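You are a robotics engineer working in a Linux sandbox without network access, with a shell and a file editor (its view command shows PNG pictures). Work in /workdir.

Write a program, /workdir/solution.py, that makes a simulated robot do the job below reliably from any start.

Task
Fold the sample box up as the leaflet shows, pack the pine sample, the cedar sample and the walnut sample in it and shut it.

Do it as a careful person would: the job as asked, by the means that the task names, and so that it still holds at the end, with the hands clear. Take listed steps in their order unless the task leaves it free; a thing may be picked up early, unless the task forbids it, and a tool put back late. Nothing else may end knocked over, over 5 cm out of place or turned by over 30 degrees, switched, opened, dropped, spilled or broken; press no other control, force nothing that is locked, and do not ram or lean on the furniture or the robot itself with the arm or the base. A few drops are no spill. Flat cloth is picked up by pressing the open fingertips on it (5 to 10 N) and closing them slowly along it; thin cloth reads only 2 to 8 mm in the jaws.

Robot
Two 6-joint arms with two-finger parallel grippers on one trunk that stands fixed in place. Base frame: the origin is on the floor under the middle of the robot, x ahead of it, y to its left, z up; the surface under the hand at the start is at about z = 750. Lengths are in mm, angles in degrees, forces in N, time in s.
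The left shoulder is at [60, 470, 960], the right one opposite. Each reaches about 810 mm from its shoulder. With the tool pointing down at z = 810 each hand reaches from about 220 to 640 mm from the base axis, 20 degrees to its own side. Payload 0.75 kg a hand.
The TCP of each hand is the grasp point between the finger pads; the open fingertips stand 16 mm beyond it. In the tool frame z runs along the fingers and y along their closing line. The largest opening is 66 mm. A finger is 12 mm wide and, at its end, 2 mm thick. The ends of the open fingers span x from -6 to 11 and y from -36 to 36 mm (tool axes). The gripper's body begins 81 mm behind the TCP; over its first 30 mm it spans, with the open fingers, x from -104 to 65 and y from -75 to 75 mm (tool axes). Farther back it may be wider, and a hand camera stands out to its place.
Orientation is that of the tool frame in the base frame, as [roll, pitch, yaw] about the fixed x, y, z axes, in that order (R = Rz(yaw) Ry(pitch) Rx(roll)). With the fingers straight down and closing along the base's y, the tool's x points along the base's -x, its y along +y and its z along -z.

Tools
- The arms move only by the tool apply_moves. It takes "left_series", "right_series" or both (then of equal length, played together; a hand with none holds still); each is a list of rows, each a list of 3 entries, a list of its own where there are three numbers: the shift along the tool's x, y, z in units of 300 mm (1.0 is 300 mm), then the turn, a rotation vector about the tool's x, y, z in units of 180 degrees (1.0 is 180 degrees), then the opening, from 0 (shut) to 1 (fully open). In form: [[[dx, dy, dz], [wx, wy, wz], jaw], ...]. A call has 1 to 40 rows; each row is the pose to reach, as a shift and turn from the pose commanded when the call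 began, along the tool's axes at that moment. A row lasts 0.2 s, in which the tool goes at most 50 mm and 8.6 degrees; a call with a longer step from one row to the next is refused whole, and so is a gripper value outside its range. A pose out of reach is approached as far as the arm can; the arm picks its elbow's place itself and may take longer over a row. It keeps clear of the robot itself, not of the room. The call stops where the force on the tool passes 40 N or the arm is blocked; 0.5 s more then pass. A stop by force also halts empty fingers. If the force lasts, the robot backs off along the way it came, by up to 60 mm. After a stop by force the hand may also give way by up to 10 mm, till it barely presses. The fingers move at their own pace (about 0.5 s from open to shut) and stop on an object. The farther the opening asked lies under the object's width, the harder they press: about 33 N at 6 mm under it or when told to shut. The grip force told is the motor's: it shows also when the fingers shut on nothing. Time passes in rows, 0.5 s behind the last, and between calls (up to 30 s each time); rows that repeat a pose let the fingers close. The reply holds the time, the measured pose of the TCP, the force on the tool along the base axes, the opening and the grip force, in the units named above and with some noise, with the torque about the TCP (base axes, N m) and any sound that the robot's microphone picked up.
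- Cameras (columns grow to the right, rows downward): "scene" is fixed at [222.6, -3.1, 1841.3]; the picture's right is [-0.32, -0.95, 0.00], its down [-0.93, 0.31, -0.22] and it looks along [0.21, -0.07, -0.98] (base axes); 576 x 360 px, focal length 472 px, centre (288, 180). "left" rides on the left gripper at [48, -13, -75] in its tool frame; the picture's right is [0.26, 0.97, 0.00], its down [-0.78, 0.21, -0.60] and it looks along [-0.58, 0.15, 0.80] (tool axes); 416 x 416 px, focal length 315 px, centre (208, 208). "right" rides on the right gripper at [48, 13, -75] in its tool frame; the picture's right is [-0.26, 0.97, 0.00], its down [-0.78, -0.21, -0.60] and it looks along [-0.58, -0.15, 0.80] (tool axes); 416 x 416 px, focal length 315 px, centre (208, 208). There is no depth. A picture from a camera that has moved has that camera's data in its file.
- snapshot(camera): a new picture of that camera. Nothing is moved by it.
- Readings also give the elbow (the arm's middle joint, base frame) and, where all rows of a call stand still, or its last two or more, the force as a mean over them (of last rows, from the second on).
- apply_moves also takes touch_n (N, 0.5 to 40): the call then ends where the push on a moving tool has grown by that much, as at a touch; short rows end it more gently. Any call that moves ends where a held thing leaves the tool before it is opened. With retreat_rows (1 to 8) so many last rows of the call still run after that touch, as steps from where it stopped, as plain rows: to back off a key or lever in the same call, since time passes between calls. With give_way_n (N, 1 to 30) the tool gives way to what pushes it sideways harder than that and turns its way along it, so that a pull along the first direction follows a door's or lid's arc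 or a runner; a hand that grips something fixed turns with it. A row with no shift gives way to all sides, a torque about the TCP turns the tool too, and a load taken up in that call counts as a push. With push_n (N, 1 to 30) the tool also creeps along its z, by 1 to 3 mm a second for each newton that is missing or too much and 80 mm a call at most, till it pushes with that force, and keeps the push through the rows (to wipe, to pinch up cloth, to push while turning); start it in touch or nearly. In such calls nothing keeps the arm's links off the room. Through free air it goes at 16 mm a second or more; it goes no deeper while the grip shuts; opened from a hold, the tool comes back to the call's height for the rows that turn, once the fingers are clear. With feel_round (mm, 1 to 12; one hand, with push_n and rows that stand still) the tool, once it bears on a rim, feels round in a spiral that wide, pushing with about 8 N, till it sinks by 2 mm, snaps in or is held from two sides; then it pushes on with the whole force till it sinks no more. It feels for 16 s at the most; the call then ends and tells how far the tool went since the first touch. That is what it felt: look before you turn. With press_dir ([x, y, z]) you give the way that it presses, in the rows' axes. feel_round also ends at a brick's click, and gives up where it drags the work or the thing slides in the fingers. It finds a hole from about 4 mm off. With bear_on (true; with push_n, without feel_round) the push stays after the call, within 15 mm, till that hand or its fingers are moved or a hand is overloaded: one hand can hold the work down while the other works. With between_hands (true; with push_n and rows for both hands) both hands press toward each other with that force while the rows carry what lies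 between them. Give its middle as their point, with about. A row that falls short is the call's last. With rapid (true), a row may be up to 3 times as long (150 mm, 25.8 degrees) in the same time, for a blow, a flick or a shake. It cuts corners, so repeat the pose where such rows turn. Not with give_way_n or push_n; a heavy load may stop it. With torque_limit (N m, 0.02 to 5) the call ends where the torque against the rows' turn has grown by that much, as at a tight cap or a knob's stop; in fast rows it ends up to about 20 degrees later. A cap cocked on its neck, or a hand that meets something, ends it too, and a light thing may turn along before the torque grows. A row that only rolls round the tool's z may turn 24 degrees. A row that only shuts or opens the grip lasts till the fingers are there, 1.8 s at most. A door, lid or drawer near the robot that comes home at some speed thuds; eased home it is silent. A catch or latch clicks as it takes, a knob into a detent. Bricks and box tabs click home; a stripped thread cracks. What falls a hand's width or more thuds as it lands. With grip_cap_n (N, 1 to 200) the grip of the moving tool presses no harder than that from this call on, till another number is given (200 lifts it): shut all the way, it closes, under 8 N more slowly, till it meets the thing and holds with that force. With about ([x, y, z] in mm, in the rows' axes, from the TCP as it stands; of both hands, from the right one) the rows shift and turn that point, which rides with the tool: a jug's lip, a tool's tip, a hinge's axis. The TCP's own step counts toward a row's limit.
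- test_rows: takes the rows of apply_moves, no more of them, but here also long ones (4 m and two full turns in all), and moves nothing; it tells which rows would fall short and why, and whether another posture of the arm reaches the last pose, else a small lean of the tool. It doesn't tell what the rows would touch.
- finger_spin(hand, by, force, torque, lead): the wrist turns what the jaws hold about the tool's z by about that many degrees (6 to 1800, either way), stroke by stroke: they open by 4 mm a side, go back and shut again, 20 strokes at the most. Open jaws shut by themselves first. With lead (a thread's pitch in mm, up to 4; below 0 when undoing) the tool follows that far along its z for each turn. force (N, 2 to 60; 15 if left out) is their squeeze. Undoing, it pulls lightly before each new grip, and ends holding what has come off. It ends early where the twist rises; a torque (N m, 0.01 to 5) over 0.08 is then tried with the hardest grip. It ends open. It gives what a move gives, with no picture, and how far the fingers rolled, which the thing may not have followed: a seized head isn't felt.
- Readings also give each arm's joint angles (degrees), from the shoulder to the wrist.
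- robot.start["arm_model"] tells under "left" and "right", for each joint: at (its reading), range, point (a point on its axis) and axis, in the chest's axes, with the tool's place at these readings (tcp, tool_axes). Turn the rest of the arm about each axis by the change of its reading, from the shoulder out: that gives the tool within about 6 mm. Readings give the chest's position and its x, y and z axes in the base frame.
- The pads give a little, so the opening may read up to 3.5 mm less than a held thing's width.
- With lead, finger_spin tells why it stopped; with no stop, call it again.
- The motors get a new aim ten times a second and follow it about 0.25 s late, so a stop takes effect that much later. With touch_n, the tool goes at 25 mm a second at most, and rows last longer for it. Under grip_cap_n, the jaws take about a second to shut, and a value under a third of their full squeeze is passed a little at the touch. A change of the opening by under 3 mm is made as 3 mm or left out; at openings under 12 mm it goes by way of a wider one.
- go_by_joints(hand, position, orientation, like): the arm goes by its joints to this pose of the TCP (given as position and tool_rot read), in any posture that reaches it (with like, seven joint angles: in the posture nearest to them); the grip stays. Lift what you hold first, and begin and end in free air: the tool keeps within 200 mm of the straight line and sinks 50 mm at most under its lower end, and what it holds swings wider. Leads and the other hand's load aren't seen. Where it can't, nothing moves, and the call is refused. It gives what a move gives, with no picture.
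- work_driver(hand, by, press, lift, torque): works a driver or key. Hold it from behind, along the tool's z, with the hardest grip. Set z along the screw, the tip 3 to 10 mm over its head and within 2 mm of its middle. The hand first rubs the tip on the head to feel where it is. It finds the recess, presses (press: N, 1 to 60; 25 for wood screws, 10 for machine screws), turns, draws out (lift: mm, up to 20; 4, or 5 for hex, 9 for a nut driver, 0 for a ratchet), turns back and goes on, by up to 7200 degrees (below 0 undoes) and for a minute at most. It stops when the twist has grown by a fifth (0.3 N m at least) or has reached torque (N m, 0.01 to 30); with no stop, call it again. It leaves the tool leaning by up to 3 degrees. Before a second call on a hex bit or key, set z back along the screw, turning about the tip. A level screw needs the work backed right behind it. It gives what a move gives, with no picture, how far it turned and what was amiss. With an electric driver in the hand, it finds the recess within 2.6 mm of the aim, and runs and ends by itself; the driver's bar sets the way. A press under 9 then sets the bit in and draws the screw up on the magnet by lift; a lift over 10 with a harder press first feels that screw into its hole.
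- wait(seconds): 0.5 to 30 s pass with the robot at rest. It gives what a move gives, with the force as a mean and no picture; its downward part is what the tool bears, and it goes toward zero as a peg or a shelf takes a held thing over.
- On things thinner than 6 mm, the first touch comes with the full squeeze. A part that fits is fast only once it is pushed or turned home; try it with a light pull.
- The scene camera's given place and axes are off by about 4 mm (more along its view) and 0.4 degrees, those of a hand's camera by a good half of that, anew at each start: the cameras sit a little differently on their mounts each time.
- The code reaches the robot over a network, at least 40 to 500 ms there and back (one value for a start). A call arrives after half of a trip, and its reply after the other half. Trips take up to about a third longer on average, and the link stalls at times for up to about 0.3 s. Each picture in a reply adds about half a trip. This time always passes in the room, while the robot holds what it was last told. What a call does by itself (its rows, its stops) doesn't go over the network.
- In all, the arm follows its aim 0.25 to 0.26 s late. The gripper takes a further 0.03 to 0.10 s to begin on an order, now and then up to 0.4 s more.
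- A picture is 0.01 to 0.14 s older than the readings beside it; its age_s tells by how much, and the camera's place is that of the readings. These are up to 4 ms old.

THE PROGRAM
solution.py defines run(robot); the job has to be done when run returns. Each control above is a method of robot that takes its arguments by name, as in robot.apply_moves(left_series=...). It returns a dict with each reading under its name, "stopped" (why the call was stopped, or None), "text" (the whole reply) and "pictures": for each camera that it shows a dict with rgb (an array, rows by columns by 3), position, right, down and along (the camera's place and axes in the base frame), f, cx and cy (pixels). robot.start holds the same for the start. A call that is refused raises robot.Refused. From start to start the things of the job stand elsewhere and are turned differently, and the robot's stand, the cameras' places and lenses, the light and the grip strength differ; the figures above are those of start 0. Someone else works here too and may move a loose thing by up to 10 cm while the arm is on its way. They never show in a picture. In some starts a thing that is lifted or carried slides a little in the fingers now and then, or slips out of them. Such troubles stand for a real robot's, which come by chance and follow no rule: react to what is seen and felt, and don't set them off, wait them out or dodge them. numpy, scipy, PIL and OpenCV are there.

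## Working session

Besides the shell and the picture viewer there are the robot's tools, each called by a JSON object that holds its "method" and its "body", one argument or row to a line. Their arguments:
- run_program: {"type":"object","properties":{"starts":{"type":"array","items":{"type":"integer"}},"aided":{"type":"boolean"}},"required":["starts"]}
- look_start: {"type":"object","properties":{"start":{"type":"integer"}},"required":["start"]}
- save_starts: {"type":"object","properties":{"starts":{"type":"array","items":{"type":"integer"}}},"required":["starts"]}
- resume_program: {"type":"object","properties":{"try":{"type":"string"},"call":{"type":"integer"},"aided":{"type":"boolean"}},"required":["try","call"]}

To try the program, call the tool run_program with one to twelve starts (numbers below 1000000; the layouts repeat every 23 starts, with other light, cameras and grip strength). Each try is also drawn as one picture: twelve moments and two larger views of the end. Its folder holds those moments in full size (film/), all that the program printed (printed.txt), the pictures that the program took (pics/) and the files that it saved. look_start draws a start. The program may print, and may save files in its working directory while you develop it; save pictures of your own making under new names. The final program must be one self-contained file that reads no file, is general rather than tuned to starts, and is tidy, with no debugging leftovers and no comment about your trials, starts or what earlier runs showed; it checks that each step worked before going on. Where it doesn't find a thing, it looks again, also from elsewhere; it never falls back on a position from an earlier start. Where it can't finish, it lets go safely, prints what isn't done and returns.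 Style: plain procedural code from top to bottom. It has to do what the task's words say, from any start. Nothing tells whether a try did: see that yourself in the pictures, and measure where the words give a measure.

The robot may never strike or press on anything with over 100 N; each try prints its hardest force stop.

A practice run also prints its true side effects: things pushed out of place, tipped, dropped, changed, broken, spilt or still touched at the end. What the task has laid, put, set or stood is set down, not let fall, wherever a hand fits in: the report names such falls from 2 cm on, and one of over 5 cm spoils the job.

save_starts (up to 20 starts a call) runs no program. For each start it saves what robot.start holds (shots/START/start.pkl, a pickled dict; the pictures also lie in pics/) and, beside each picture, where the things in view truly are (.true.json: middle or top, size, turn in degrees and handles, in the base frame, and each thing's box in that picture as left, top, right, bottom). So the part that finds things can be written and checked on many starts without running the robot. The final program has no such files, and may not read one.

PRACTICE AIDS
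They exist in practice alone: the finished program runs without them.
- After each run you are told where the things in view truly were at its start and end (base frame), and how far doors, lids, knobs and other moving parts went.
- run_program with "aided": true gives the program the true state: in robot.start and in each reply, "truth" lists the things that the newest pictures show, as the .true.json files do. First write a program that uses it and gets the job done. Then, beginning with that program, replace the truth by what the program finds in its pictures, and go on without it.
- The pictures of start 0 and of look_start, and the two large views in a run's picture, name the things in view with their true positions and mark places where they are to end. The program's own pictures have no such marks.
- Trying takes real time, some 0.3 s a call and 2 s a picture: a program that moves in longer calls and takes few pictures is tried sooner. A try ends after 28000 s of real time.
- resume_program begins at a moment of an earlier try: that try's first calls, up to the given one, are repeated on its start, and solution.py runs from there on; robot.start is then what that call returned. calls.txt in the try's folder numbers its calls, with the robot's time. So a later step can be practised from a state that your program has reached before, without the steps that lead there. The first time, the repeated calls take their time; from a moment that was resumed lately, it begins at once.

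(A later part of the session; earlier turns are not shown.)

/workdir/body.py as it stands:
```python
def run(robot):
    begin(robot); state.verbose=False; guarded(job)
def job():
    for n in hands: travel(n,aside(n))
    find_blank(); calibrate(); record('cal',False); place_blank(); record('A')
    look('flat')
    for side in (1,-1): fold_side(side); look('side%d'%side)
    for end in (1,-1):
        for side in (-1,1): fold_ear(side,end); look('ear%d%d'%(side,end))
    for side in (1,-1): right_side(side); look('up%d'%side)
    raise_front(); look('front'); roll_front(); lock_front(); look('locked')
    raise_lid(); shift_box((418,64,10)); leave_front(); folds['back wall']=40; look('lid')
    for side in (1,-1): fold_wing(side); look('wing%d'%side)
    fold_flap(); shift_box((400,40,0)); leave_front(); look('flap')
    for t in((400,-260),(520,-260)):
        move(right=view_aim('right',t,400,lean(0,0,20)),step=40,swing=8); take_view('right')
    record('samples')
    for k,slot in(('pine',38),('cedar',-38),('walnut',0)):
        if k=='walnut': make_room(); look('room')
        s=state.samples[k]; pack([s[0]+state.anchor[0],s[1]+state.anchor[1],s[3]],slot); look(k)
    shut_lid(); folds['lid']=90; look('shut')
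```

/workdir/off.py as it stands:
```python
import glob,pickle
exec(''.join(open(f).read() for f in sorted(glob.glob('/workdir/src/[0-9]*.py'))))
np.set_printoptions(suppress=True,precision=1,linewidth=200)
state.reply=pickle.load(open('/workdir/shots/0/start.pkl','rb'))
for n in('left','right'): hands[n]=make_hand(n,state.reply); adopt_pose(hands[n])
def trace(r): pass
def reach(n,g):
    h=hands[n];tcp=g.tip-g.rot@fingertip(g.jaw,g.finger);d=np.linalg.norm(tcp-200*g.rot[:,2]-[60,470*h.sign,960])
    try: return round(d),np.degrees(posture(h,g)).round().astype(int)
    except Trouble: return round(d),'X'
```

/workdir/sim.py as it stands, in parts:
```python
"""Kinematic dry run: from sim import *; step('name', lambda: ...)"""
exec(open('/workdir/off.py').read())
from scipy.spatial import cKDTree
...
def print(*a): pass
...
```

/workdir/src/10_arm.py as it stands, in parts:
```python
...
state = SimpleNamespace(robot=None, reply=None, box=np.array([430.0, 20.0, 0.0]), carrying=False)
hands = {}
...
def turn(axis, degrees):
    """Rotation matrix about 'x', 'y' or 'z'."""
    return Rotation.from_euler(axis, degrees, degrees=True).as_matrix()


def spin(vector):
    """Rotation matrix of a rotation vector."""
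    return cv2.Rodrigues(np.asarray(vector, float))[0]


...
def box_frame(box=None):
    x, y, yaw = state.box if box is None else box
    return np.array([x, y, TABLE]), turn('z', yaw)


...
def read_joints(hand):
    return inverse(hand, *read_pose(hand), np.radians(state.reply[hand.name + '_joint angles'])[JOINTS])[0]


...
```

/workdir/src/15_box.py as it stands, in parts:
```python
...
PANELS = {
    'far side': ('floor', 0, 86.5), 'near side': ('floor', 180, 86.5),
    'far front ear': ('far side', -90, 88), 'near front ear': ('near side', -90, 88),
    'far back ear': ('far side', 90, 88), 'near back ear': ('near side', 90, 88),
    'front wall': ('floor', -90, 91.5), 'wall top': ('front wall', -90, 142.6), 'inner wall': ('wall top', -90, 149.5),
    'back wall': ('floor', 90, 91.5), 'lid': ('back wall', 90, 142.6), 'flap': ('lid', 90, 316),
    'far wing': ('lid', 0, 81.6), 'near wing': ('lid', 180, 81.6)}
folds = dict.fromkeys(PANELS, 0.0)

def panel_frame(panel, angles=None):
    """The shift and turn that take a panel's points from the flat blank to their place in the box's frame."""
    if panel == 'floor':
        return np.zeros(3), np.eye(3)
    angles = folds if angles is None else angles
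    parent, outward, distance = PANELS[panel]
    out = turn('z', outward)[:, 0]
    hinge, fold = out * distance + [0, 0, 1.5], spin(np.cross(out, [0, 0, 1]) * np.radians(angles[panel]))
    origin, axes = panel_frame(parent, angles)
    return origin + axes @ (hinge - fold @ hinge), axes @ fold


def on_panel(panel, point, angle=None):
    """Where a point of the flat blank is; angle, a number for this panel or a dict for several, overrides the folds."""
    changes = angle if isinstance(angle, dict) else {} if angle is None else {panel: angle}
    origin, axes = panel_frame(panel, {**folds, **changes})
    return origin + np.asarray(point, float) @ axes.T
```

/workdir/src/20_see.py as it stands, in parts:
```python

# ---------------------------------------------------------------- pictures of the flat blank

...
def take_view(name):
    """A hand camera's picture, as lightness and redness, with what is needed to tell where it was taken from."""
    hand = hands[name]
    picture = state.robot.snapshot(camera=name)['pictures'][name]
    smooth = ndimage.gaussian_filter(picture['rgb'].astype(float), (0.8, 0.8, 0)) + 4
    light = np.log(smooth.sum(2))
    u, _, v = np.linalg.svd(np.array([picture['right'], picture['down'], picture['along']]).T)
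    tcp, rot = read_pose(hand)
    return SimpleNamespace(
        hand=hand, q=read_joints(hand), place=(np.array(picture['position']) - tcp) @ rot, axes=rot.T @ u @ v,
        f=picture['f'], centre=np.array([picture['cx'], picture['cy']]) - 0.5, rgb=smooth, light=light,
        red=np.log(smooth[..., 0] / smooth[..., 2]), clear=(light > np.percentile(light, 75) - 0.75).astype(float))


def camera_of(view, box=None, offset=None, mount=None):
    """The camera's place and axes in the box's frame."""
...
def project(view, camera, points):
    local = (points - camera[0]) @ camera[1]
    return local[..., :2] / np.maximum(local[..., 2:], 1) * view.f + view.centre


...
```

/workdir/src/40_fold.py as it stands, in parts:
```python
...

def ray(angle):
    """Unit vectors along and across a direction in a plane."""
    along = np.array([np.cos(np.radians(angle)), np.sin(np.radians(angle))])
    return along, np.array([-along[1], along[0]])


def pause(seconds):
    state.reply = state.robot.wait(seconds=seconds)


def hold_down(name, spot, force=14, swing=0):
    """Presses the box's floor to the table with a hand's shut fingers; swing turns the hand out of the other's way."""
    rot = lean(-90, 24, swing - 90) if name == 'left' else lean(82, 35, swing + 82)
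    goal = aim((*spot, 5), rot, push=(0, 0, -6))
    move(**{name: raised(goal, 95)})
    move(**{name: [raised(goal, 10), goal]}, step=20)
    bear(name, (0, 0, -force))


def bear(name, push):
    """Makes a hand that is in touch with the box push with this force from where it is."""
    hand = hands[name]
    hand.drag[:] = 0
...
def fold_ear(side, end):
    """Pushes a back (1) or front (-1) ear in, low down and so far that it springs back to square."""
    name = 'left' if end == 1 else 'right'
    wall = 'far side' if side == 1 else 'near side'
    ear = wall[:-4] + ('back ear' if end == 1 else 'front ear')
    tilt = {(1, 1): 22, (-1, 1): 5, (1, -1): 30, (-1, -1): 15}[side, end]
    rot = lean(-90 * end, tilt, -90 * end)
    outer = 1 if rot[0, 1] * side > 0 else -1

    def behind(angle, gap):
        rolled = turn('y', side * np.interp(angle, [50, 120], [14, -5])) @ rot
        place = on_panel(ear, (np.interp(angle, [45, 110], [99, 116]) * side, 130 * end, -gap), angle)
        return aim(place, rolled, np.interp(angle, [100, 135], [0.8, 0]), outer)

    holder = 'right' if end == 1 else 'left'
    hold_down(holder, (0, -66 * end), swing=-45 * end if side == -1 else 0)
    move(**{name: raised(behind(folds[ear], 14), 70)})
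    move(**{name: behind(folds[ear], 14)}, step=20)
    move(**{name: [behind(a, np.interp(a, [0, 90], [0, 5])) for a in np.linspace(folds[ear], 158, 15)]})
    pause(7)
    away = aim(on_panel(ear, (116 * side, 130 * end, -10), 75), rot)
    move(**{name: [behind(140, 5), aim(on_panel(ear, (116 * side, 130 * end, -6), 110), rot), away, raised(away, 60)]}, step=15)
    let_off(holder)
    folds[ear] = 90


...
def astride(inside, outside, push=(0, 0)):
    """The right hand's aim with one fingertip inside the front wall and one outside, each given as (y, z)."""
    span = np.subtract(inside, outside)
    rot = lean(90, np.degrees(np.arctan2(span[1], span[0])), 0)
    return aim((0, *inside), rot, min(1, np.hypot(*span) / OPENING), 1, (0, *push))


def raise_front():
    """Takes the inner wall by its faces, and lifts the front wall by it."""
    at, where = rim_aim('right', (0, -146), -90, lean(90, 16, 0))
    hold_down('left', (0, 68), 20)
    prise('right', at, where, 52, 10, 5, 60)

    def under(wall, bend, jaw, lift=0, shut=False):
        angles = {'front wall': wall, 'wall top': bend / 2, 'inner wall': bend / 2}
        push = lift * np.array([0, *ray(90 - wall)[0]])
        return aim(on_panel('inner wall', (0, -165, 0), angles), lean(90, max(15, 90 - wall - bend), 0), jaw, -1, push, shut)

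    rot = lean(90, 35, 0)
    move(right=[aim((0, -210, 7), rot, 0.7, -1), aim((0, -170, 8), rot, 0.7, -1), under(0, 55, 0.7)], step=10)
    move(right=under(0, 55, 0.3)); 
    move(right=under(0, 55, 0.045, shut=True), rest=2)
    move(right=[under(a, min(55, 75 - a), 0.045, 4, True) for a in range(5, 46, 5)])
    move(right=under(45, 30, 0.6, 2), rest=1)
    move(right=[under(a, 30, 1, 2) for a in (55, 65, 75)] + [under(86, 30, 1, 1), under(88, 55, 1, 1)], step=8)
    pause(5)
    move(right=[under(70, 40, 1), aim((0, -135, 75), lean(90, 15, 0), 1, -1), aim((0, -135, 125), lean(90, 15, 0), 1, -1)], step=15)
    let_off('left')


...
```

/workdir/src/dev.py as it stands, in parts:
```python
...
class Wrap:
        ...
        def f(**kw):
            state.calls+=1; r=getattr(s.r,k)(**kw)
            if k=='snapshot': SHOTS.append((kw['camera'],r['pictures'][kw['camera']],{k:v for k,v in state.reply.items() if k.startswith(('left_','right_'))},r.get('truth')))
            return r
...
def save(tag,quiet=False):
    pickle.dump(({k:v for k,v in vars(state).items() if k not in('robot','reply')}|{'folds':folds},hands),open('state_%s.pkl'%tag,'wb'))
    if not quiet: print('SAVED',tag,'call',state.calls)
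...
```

View /workdir/tmp/m.png

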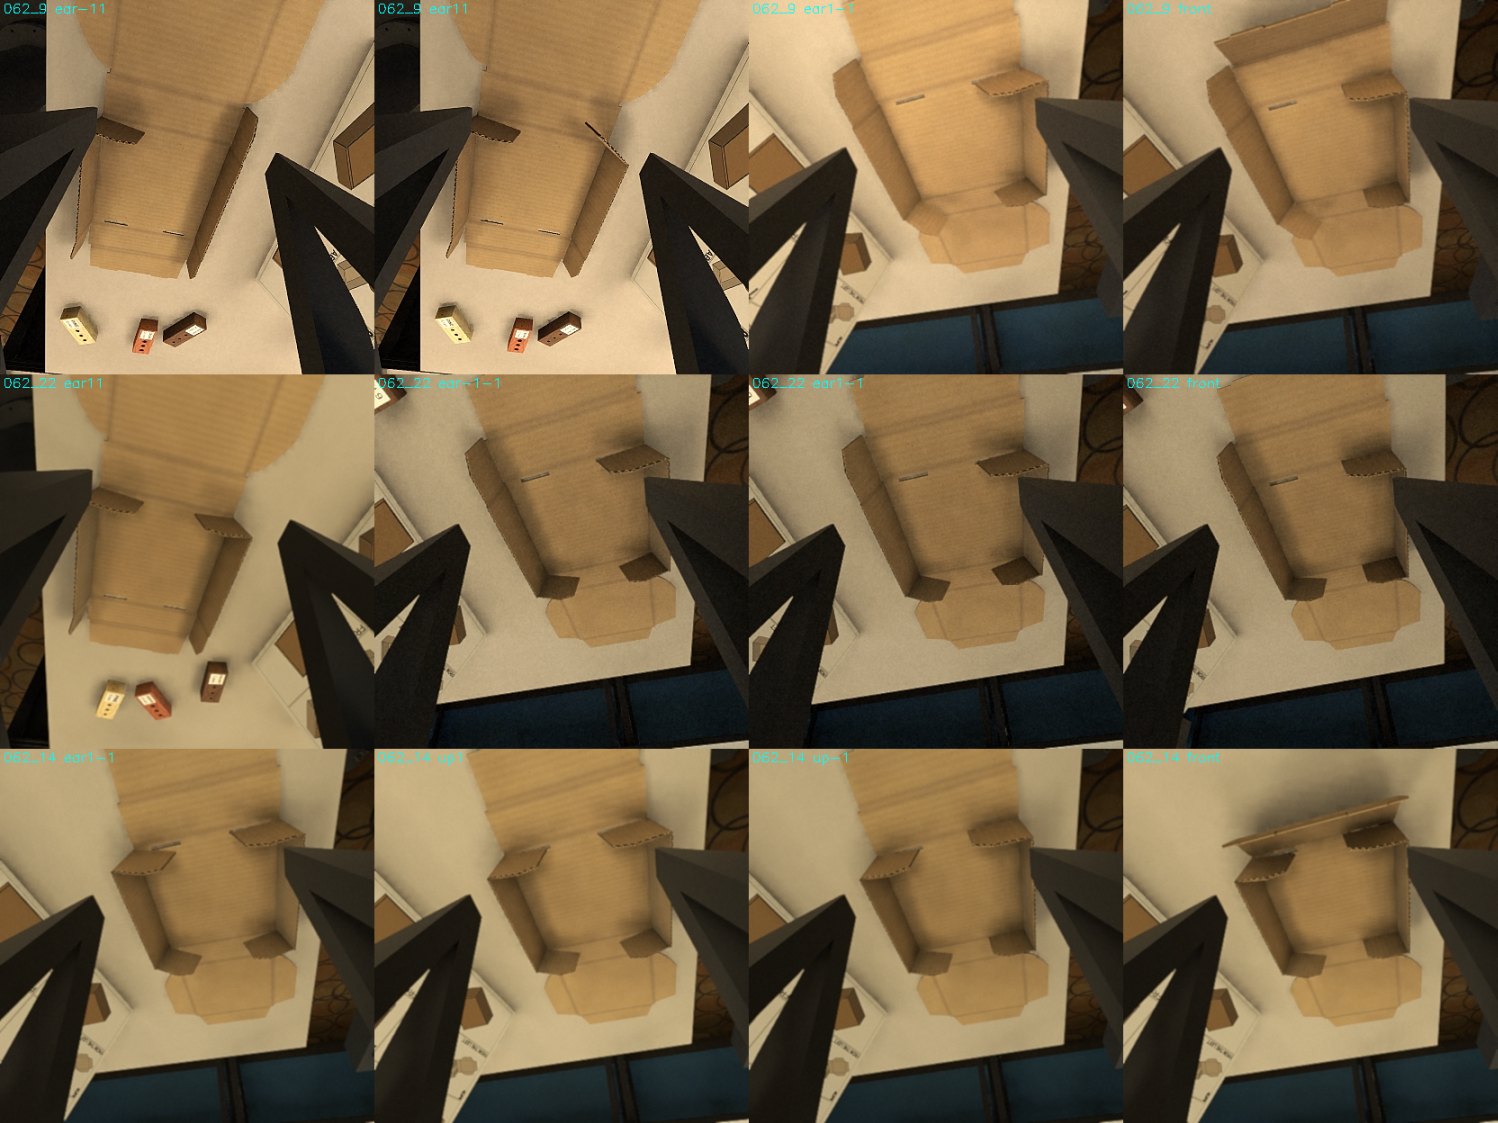

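```bash
cd /workdir; cat > src/25_track.py <<'E'


# ---------------------------------------------------------------- pictures of the partly folded box

def both_halves(half):
    return half + [(-x, y) for x, y in half[::-1]]


def shapes_of_panels():
    shapes = {'floor': both_halves([(86.5, -91.5), (86.5, 91.5)]),
              'front wall': both_halves([(87.5, -142.6), (87.5, -91.5)]),
              'wall top': both_halves([(83, -149.5), (83, -142.6)]),
              'inner wall': both_halves([(80.8, -198), (82.8, -149.5)]),
              'back wall': both_halves([(87.5, 91.5), (87.5, 142.6)]),
              'lid': both_halves([(81.6, 142.6), (81.6, 316)]), 'flap': both_halves([(77, 316), (66, 358.5)])}
    ear = [(88.7, 88), (135.5, 88), (135.5, 127), (125.6, 146.8), (88.7, 146.8)]
    for name, corners in (('side', [(86.5, -88), (137.3, -88), (137.3, 88), (86.5, 88)]), ('back ear', ear),
                          ('front ear', [(x, -y) for x, y in ear[::-1]]),
                          ('wing', [(81.6, 149), (100, 159), (110, 173), (125.2, 195), (125.2, 292), (81.6, 309.5)])):
        shapes['far ' + name], shapes['near ' + name] = corners, [(-x, y) for x, y in corners[::-1]]
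    return {name: np.array(shapes[name], float) for name in ['floor', *PANELS]}


def edges_of_panels():
    """Points along the panels' edges; hinge tells which crease a point lies on, 0 for a cut edge."""
    rows = []
    for index, (name, corners) in enumerate(SHAPES.items()):
        for a, b in zip(corners, np.roll(corners, -1, axis=0)):
            length = np.linalg.norm(b - a)
            hinge = [k for k, (panel, (parent, outward, distance)) in enumerate(PANELS.items(), 1)
                     if name in (panel, parent) and np.allclose([a, b] @ ray(outward)[0], distance)]
            count = max(1, round(length / (9 if hinge else 5)))
            for share in (np.arange(count) + 0.5) / count:
                rows.append([index, sum(hinge), length / count, *(a + (b - a) * share), *(b - a) / length])
    rows = np.array(rows)
    flat = np.zeros((len(rows), 1))
    return SimpleNamespace(panel=rows[:, 0].astype(int), hinge=rows[:, 1].astype(int), length=rows[:, 2],
                           point=np.c_[rows[:, 3:5], flat], way=np.c_[rows[:, 5:7], flat])


def map_of_panels():
    """Which panel lies at each square millimetre of the flat blank."""
    labels = np.full((600, 300), -1, np.int16)
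    for index, corners in enumerate(SHAPES.values()):
        cv2.fillPoly(labels, [np.int32(corners + [150, 220])], index)
    return labels


SHAPES = shapes_of_panels()
EDGES = edges_of_panels()
PANEL_MAP = map_of_panels()
DIRECTIONS = 12


def add_edge_maps(view):
    """How strong and how clear an edge of each direction is at each pixel, and where the own fingers hide the view."""
    x, y = np.meshgrid(*[np.arange(-8, 9.0)] * 2)
    strengths, clear = [], []
    for angle in np.arange(DIRECTIONS) * 180 / DIRECTIONS:
        along, across = [x * v[0] + y * v[1] for v in ray(angle)]
        kernel = across * np.exp(-across ** 2 / 0.9 - along ** 2 / 14)
        kernel /= (kernel * across).sum()
        strength = np.hypot(cv2.filter2D(view.light, -1, kernel), 2 * cv2.filter2D(view.red, -1, kernel))
        peak = cv2.dilate(strength, np.uint8((np.abs(along) < 0.8) & (np.abs(across) < 2.2)))
        strengths.append(strength)
        clear.append(strength ** 2 / (strength ** 2 + 0.022 ** 2) * (strength / (peak + 1e-6)) ** 2)
    view.strength, view.edge = np.float32(strengths), np.float32(clear)
    view.free = np.pad(np.ones(np.subtract(view.light.shape, 8), np.uint8), 4)
    lens = view.place + view.hand.mount[:3], spin(view.hand.mount[3:]) @ view.axes
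    for side in (-1, 1):
        finger = [(2.8 + x * (6.5 + 0.33 * back), side * (view.width / 2 + y), 18 - back)
                  for back in (0, 30, 62) for x in (-1, 1) for y in (-2, 5 + 0.45 * back)]
        cv2.fillConvexPoly(view.free, cv2.convexHull(np.int32(project(view, lens, np.array(finger)))), 0)


def pose_box(angles):
    """The panels' frames, and the edge points with their directions and the panels' normals, at the given folds."""
    frames = all_frames(angles)
    origins, axes = np.array([f[0] for f in frames.values()]), np.array([f[1] for f in frames.values()])
    own = axes[EDGES.panel]
    bent = np.array([True] + [abs(angles[panel]) > 30 for panel in PANELS])
    return SimpleNamespace(origins=origins, axes=axes, normal=own[:, :, 2], shown=bent[EDGES.hinge],
                           point=origins[EDGES.panel] + np.einsum('nij,nj->ni', own, EDGES.point),
                           way=np.einsum('nij,nj->ni', own, EDGES.way))


def edges_in_view(view, camera, box):
    """For the outer and the inner face of the card: the edge points' pixels, and which of them can be seen."""
    points = np.array([box.point, box.point + 3 * box.normal])
    toward = camera[0] - box.point
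    inner = (toward * box.normal).sum(1) > 1.5
    cut = (EDGES.hinge == 0) & ((toward * np.cross(box.way, box.normal)).sum(1) > 0)
    seen = np.array([~inner | cut, (inner | cut) & (EDGES.hinge == 0)]) & box.shown
    eye = np.einsum('pj,pjk->pk', camera[0] - box.origins, box.axes)[:, None]
    ends = (points[seen] - box.origins[:, None]) @ box.axes
    share = (ends[..., 2] - 1.5) / (ends[..., 2] - eye[..., 2] + 1e-9)
    hit = np.clip(ends + (eye - ends) * share[..., None] + [150, 220, 0], 0, [299, 599, 0]).astype(int)
    index = np.arange(len(SHAPES))[:, None]
    hides = (share > 0.006) & (share < 1) & (PANEL_MAP[hit[..., 1], hit[..., 0]] == index)
    seen[seen] = ~(hides & (np.array([EDGES.panel] * 2)[seen] != index)).any(0)
    pixels = project(view, camera, points)
    cell = np.clip(pixels.round().astype(int), 0, len(view.free) - 1)
    way = project(view, camera, box.point + box.way) - pixels[0]
    size = np.linalg.norm(way, axis=1) + 1e-9
    return SimpleNamespace(
        points=points, pixels=pixels, seen=seen & (view.free[cell[..., 1], cell[..., 0]] > 0),
        direction=np.int64(np.arctan2(way[:, 1], way[:, 0]) / np.pi * DIRECTIONS + DIRECTIONS + 0.5) % DIRECTIONS,
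        across=way[:, ::-1] * [-1, 1] / size[:, None], weight=size * EDGES.length)


def read_maps(maps, direction, pixels):
    direction = np.broadcast_to(direction, pixels.shape[:-1])
    return ndimage.map_coordinates(maps, [direction, pixels[..., 1], pixels[..., 0]], order=1)


def agreement(views, angles, panels=None):
    """How many pixels of edge the folds put into the pictures, and how many of them meet an edge there."""
    box, length, met = pose_box(angles), 0, 0
    chosen = np.isin(EDGES.panel, [list(SHAPES).index(panel) for panel in panels]) if panels else True
    for view in views:
        edges = edges_in_view(view, view.camera, box)
        weight = edges.seen * edges.weight * chosen
        length, met = length + weight.sum(), met + (weight * read_maps(view.near_edge, edges.direction, edges.pixels)).sum()
    return length, met


def scan_folds(views, choices):
    """Sets the folds to the one of the choices that fits the pictures best."""
    scores = [np.dot(agreement(views, {**folds, **choice}), [-0.42, 1]) for choice in choices]
    folds.update(choices[np.argmax(scores)])


def scan_place(views, panels, span, turns, cell):
    """Moves the box's place to where the given panels fit the pictures best."""
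    box = pose_box(folds)
    chosen = np.isin(EDGES.panel, [list(SHAPES).index(panel) for panel in panels]) & (EDGES.hinge == 0)
    steps = np.arange(-span, span + 1, cell)
    shifts = np.stack(np.meshgrid(steps, steps, [0]), -1).reshape(-1, 1, 3)
    scores = np.zeros((len(turns), len(shifts)))
    for view in views:
        camera = camera_of(view)
        edges = edges_in_view(view, camera, box)
        face, index = [part[::2] for part in np.nonzero(edges.seen & chosen)]
        maps = np.array([cv2.GaussianBlur(cv2.dilate(m, np.ones((3, 3))), (0, 0), cell / 2) for m in view.edge])
        maps = (maps - np.array([cv2.blur(m, (25, 25)) for m in maps])) * view.free
        for score, yaw in zip(scores, turns):
            pixels = project(view, camera, edges.points[face, index] @ turn('z', yaw).T + shifts)
            column, row = np.clip(pixels + 0.5, 0, len(view.free) - 1).astype(int).T
            direction = (edges.direction[index] - round(yaw / 180 * DIRECTIONS)) % DIRECTIONS
            score += edges.weight[index] @ maps[direction[:, None], row, column]
    best, shift = np.unravel_index(scores.argmax(), scores.shape)
    state.box = state.box + [*(box_frame()[1] @ shifts[shift, 0])[:2], turns[best]]


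def match_edges(view, box, reach, chosen):
    """Edge points of the model, and for each the pixel and the normal of the picture's edge that lies by it."""
    edges = edges_in_view(view, view.camera, box)
    index = np.nonzero(edges.seen.any(0) & chosen)[0]
    steps = np.arange(-reach, reach + 0.01, 0.25)
    pixels = edges.pixels[:, index, None] + edges.across[index, None] * steps[:, None]
    strength = read_maps(view.strength, edges.direction[index, None], pixels)
    strength = (np.sqrt(strength) * edges.seen[:, index, None]).sum(0) / edges.seen[:, index].sum(0)[:, None]
    peak = strength.argmax(1)
    good = (strength.max(1) > 0.13) & (peak > 0) & (peak < len(steps) - 1)
    index = index[good]
    return index, edges.pixels[0, index] + edges.across[index] * steps[peak[good], None], edges.across[index]


def fit_box(views, panels, reaches):
    """Fits the given panels' folds, and a small correction of each camera's pose, to the edges in the pictures."""
    chosen = np.isin(EDGES.panel, [0] + [list(SHAPES).index(panel) for panel in panels])
    start = np.array([folds[panel] for panel in panels])

    def apply(x):
        folds.update(zip(panels, start + x[6 * len(views):]))
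        for view, change in zip(views, x[:6 * len(views)].reshape(-1, 6)):
            place, axes = camera_of(view)
            twist = spin(change[3:] / 300)
            view.camera = twist @ place + change[:3], twist @ axes
        return pose_box(folds)

    def misses(x):
        box = apply(x)
        return np.concatenate([((project(view, view.camera, box.point[index]) - pixels) * across).sum(1)
                               for view, (index, pixels, across) in zip(views, matches)] + [x * stiffness])

    stiffness = np.r_[[0.1, 0.1, 0.5, 0.5, 0.5, 0.1] * len(views), [0.15] * len(panels)]
    x = np.r_[np.concatenate([view.change for view in views]), start * 0]
    for reach in reaches:
        box = apply(x)
        matches = [match_edges(view, box, reach, chosen) for view in views]
        x = least_squares(misses, x, loss='cauchy', f_scale=reach / 3, diff_step=1e-4, max_nfev=8).x
    apply(x)
    for view, change in zip(views, x[:6 * len(views)].reshape(-1, 6)):
        view.change = change
E
python3 - <<'E'
s=open('src/15_box.py').read()
i=s.index('def panel_frame'); j=s.index('def on_panel')
s=s[:i]+'''def ray(angle):
    """Unit vectors along and across a direction in a plane."""
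    along = np.array([np.cos(np.radians(angle)), np.sin(np.radians(angle))])
    return along, np.array([-along[1], along[0]])


def all_frames(angles):
    """For each panel, the shift and turn that take its points from the flat blank to their place in the box's frame."""
    frames = {'floor': (np.zeros(3), np.eye(3))}
    for panel, (parent, outward, distance) in PANELS.items():
        out, axis = ray(outward)
        hinge, fold = np.array([*out * distance, 1.5]), spin(np.array([*-axis, 0]) * np.radians(angles[panel]))
        origin, axes = frames[parent]
        frames[panel] = origin + axes @ (hinge - fold @ hinge), axes @ fold
    return frames


def panel_frame(panel, angles):
    return all_frames(angles)[panel]


'''+s[j:]
open('src/15_box.py','w').write(s)
s=open('src/40_fold.py').read()
i=s.index('def ray'); j=s.index('def pause'); s=s[:i]+s[j:]
open('src/40_fold.py','w').write(s)
s=open('src/20_see.py').read()
s=s.replace("hand=hand, q=read_joints(hand), place","hand=hand, q=read_joints(hand), width=state.reply[name + '_width'], place")
open('src/20_see.py','w').write(s)
E
cat > trk.py <<'E'
exec(open('/workdir/off.py').read())
import time
from PIL import Image
def log(*a): pass
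def load(run): return pickle.load(open('/workdir/runs/%s/recs.pkl'%run.replace('_','_start'),'rb'))
def views_of(r):
    vs=[]
    for n,(o,m) in r['arms'].items(): hands[n].offset,hands[n].mount=o,m
    for c,p,rep in r['shots']:
        state.reply=rep; state.robot=SimpleNamespace(snapshot=lambda camera:{'pictures':{camera:p}}); v=take_view(c); v.raw=p['rgb']; vs.append(v)
    return vs
def overlay(v,cam=None,sc=2,txt='',ang=None):
    im=cv2.resize(np.ascontiguousarray(v.raw).astype('uint8'),None,fx=sc,fy=sc,interpolation=cv2.INTER_CUBIC)
    e=edges_in_view(v,cam or v.camera,pose_box(ang or folds))
    for f in(0,1):
        for p,h in zip(e.pixels[f][e.seen[f]],EDGES.hinge[e.seen[f]]): cv2.circle(im,tuple(np.int32(((p+.5)*sc-.5)*16)),10,(0,255,0) if h==0 else (0,200,255),-1,cv2.LINE_AA,4)
    c=cv2.findContours(cv2.resize(v.free,None,fx=sc,fy=sc,interpolation=0),cv2.RETR_LIST,cv2.CHAIN_APPROX_SIMPLE)[0]; cv2.drawContours(im,c,-1,(255,0,255),1)
    cv2.putText(im,txt,(3,14),0,.5,(0,255,255),1); return im
def show(ims,cols,out='tmp/m.png'):
    while len(ims)%cols: ims.append(ims[0]*0)
    Image.fromarray(np.vstack([np.hstack(ims[i:i+cols]) for i in range(0,len(ims),cols)])).save(out)
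E
cat > tmp/k1.py <<'E'
exec(open('trk.py').read())
R={r['tag']:r for r in load('062_14')}
r=R['front']; vs=views_of(r); state.box=r['box']+r['anchor']; folds.update(r['folds']); folds.update({'far side':74,'near side':85,'front wall':45}); print(r['folds'],r['seen'])
t=time.time()
for v in vs: add_edge_maps(v); v.camera=camera_of(v); v.change=np.zeros(6); v.near_edge=v.edge
print(time.time()-t); t=time.time(); print(agreement(vs,folds),time.time()-t); t=time.time()
scan_folds(vs,[{'front wall':a} for a in range(0,110,2)]); print(time.time()-t,folds['front wall']); t=time.time()
fit_box(vs,list(PANELS),(4,3,2)); print(time.time()-t,{k:round(v,1) for k,v in folds.items()},[v.change for v in vs],agreement(vs,folds))
show([overlay(v) for v in vs],2)
E
python3 tmp/k1.py
```

```text
{'far side': 0.1, 'near side': 0.1, 'far front ear': 88.0, 'near front ear': 86.4, 'far back ear': 85.7, 'near back ear': 90.6, 'front wall': 44.3, 'wall top': 16.8, 'inner wall': 10.3, 'back wall': -0.0, 'lid': -0.0, 'flap': 0.0, 'far wing': 0.1, 'near wing': 0.1} ['far front ear', 'near front ear', 'far back ear', 'near back ear', 'front wall', 'wall top', 'inner wall', 'back wall', 'lid', 'far wing', 'near wing']
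0.39754676818847656
(np.float64(3629.345105994249), np.float64(1421.709840265921)) 0.0032215118408203125
0.11202883720397949 42
0.5476489067077637 {'far side': np.float64(70.8), 'near side': np.float64(85.6), 'far front ear': np.float64(89.1), 'near front ear': np.float64(88.4), 'far back ear': np.float64(84.1), 'near back ear': np.float64(89.2), 'front wall': np.float64(45.3), 'wall top': np.float64(23.8), 'inner wall': np.float64(-1.6), 'back wall': np.float64(-1.3), 'lid': np.float64(1.7), 'flap': np.float64(-0.8), 'far wing': np.float64(0.5), 'near wing': np.float64(-0.7)} [array([-0.9,  2.3,  1.2, -1.5, -0.7, -3.8]), array([-2.2,  0.1,  1.2, -1.8, -0.4, -3.9])] (np.float64(3653.7010128152024), np.float64(2397.7250965893004))
```

View /workdir/tmp/m.png

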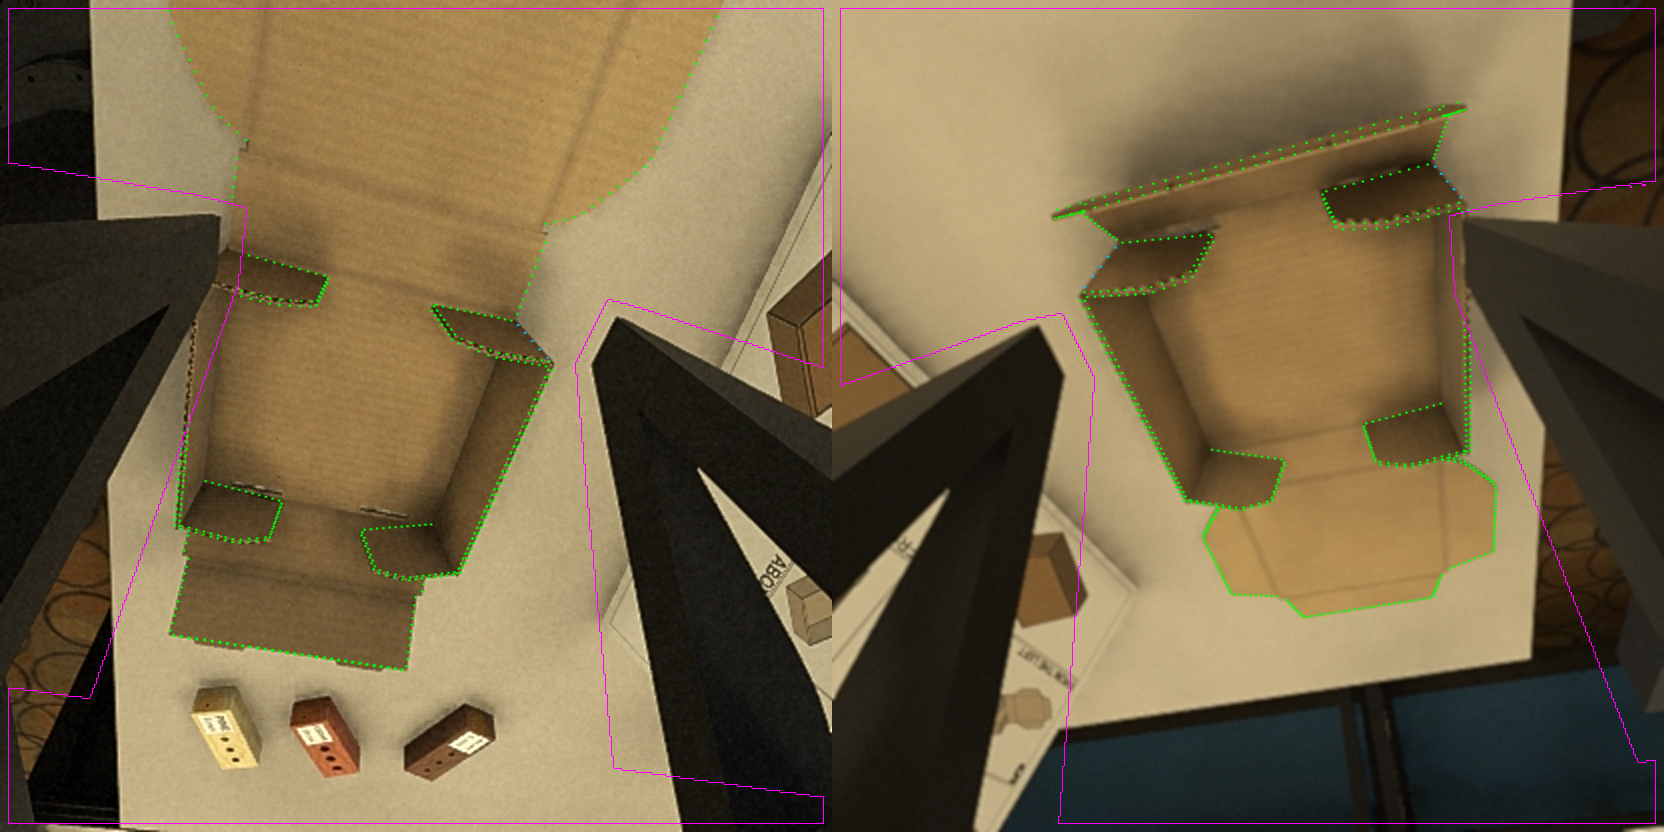

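```bash
cd /workdir; ls; wc -l src/*.py body.py
```

```text
bak
body.py
kin.py
lib0.py
mk.py
mont.py
off.py
p.sh
pics
rect.py
runs
shots
showlog.py
showrec.py
sim.py
solution.py
src
start0
tmp
trk.py
vis.py
  288 src/10_arm.py
   41 src/15_box.py
  161 src/20_see.py
  195 src/25_track.py
   95 src/30_cal.py
  200 src/40_fold.py
  100 src/50_lid.py
   71 src/60_pack.py
  116 src/dev.py
   21 body.py
 1288 total
```

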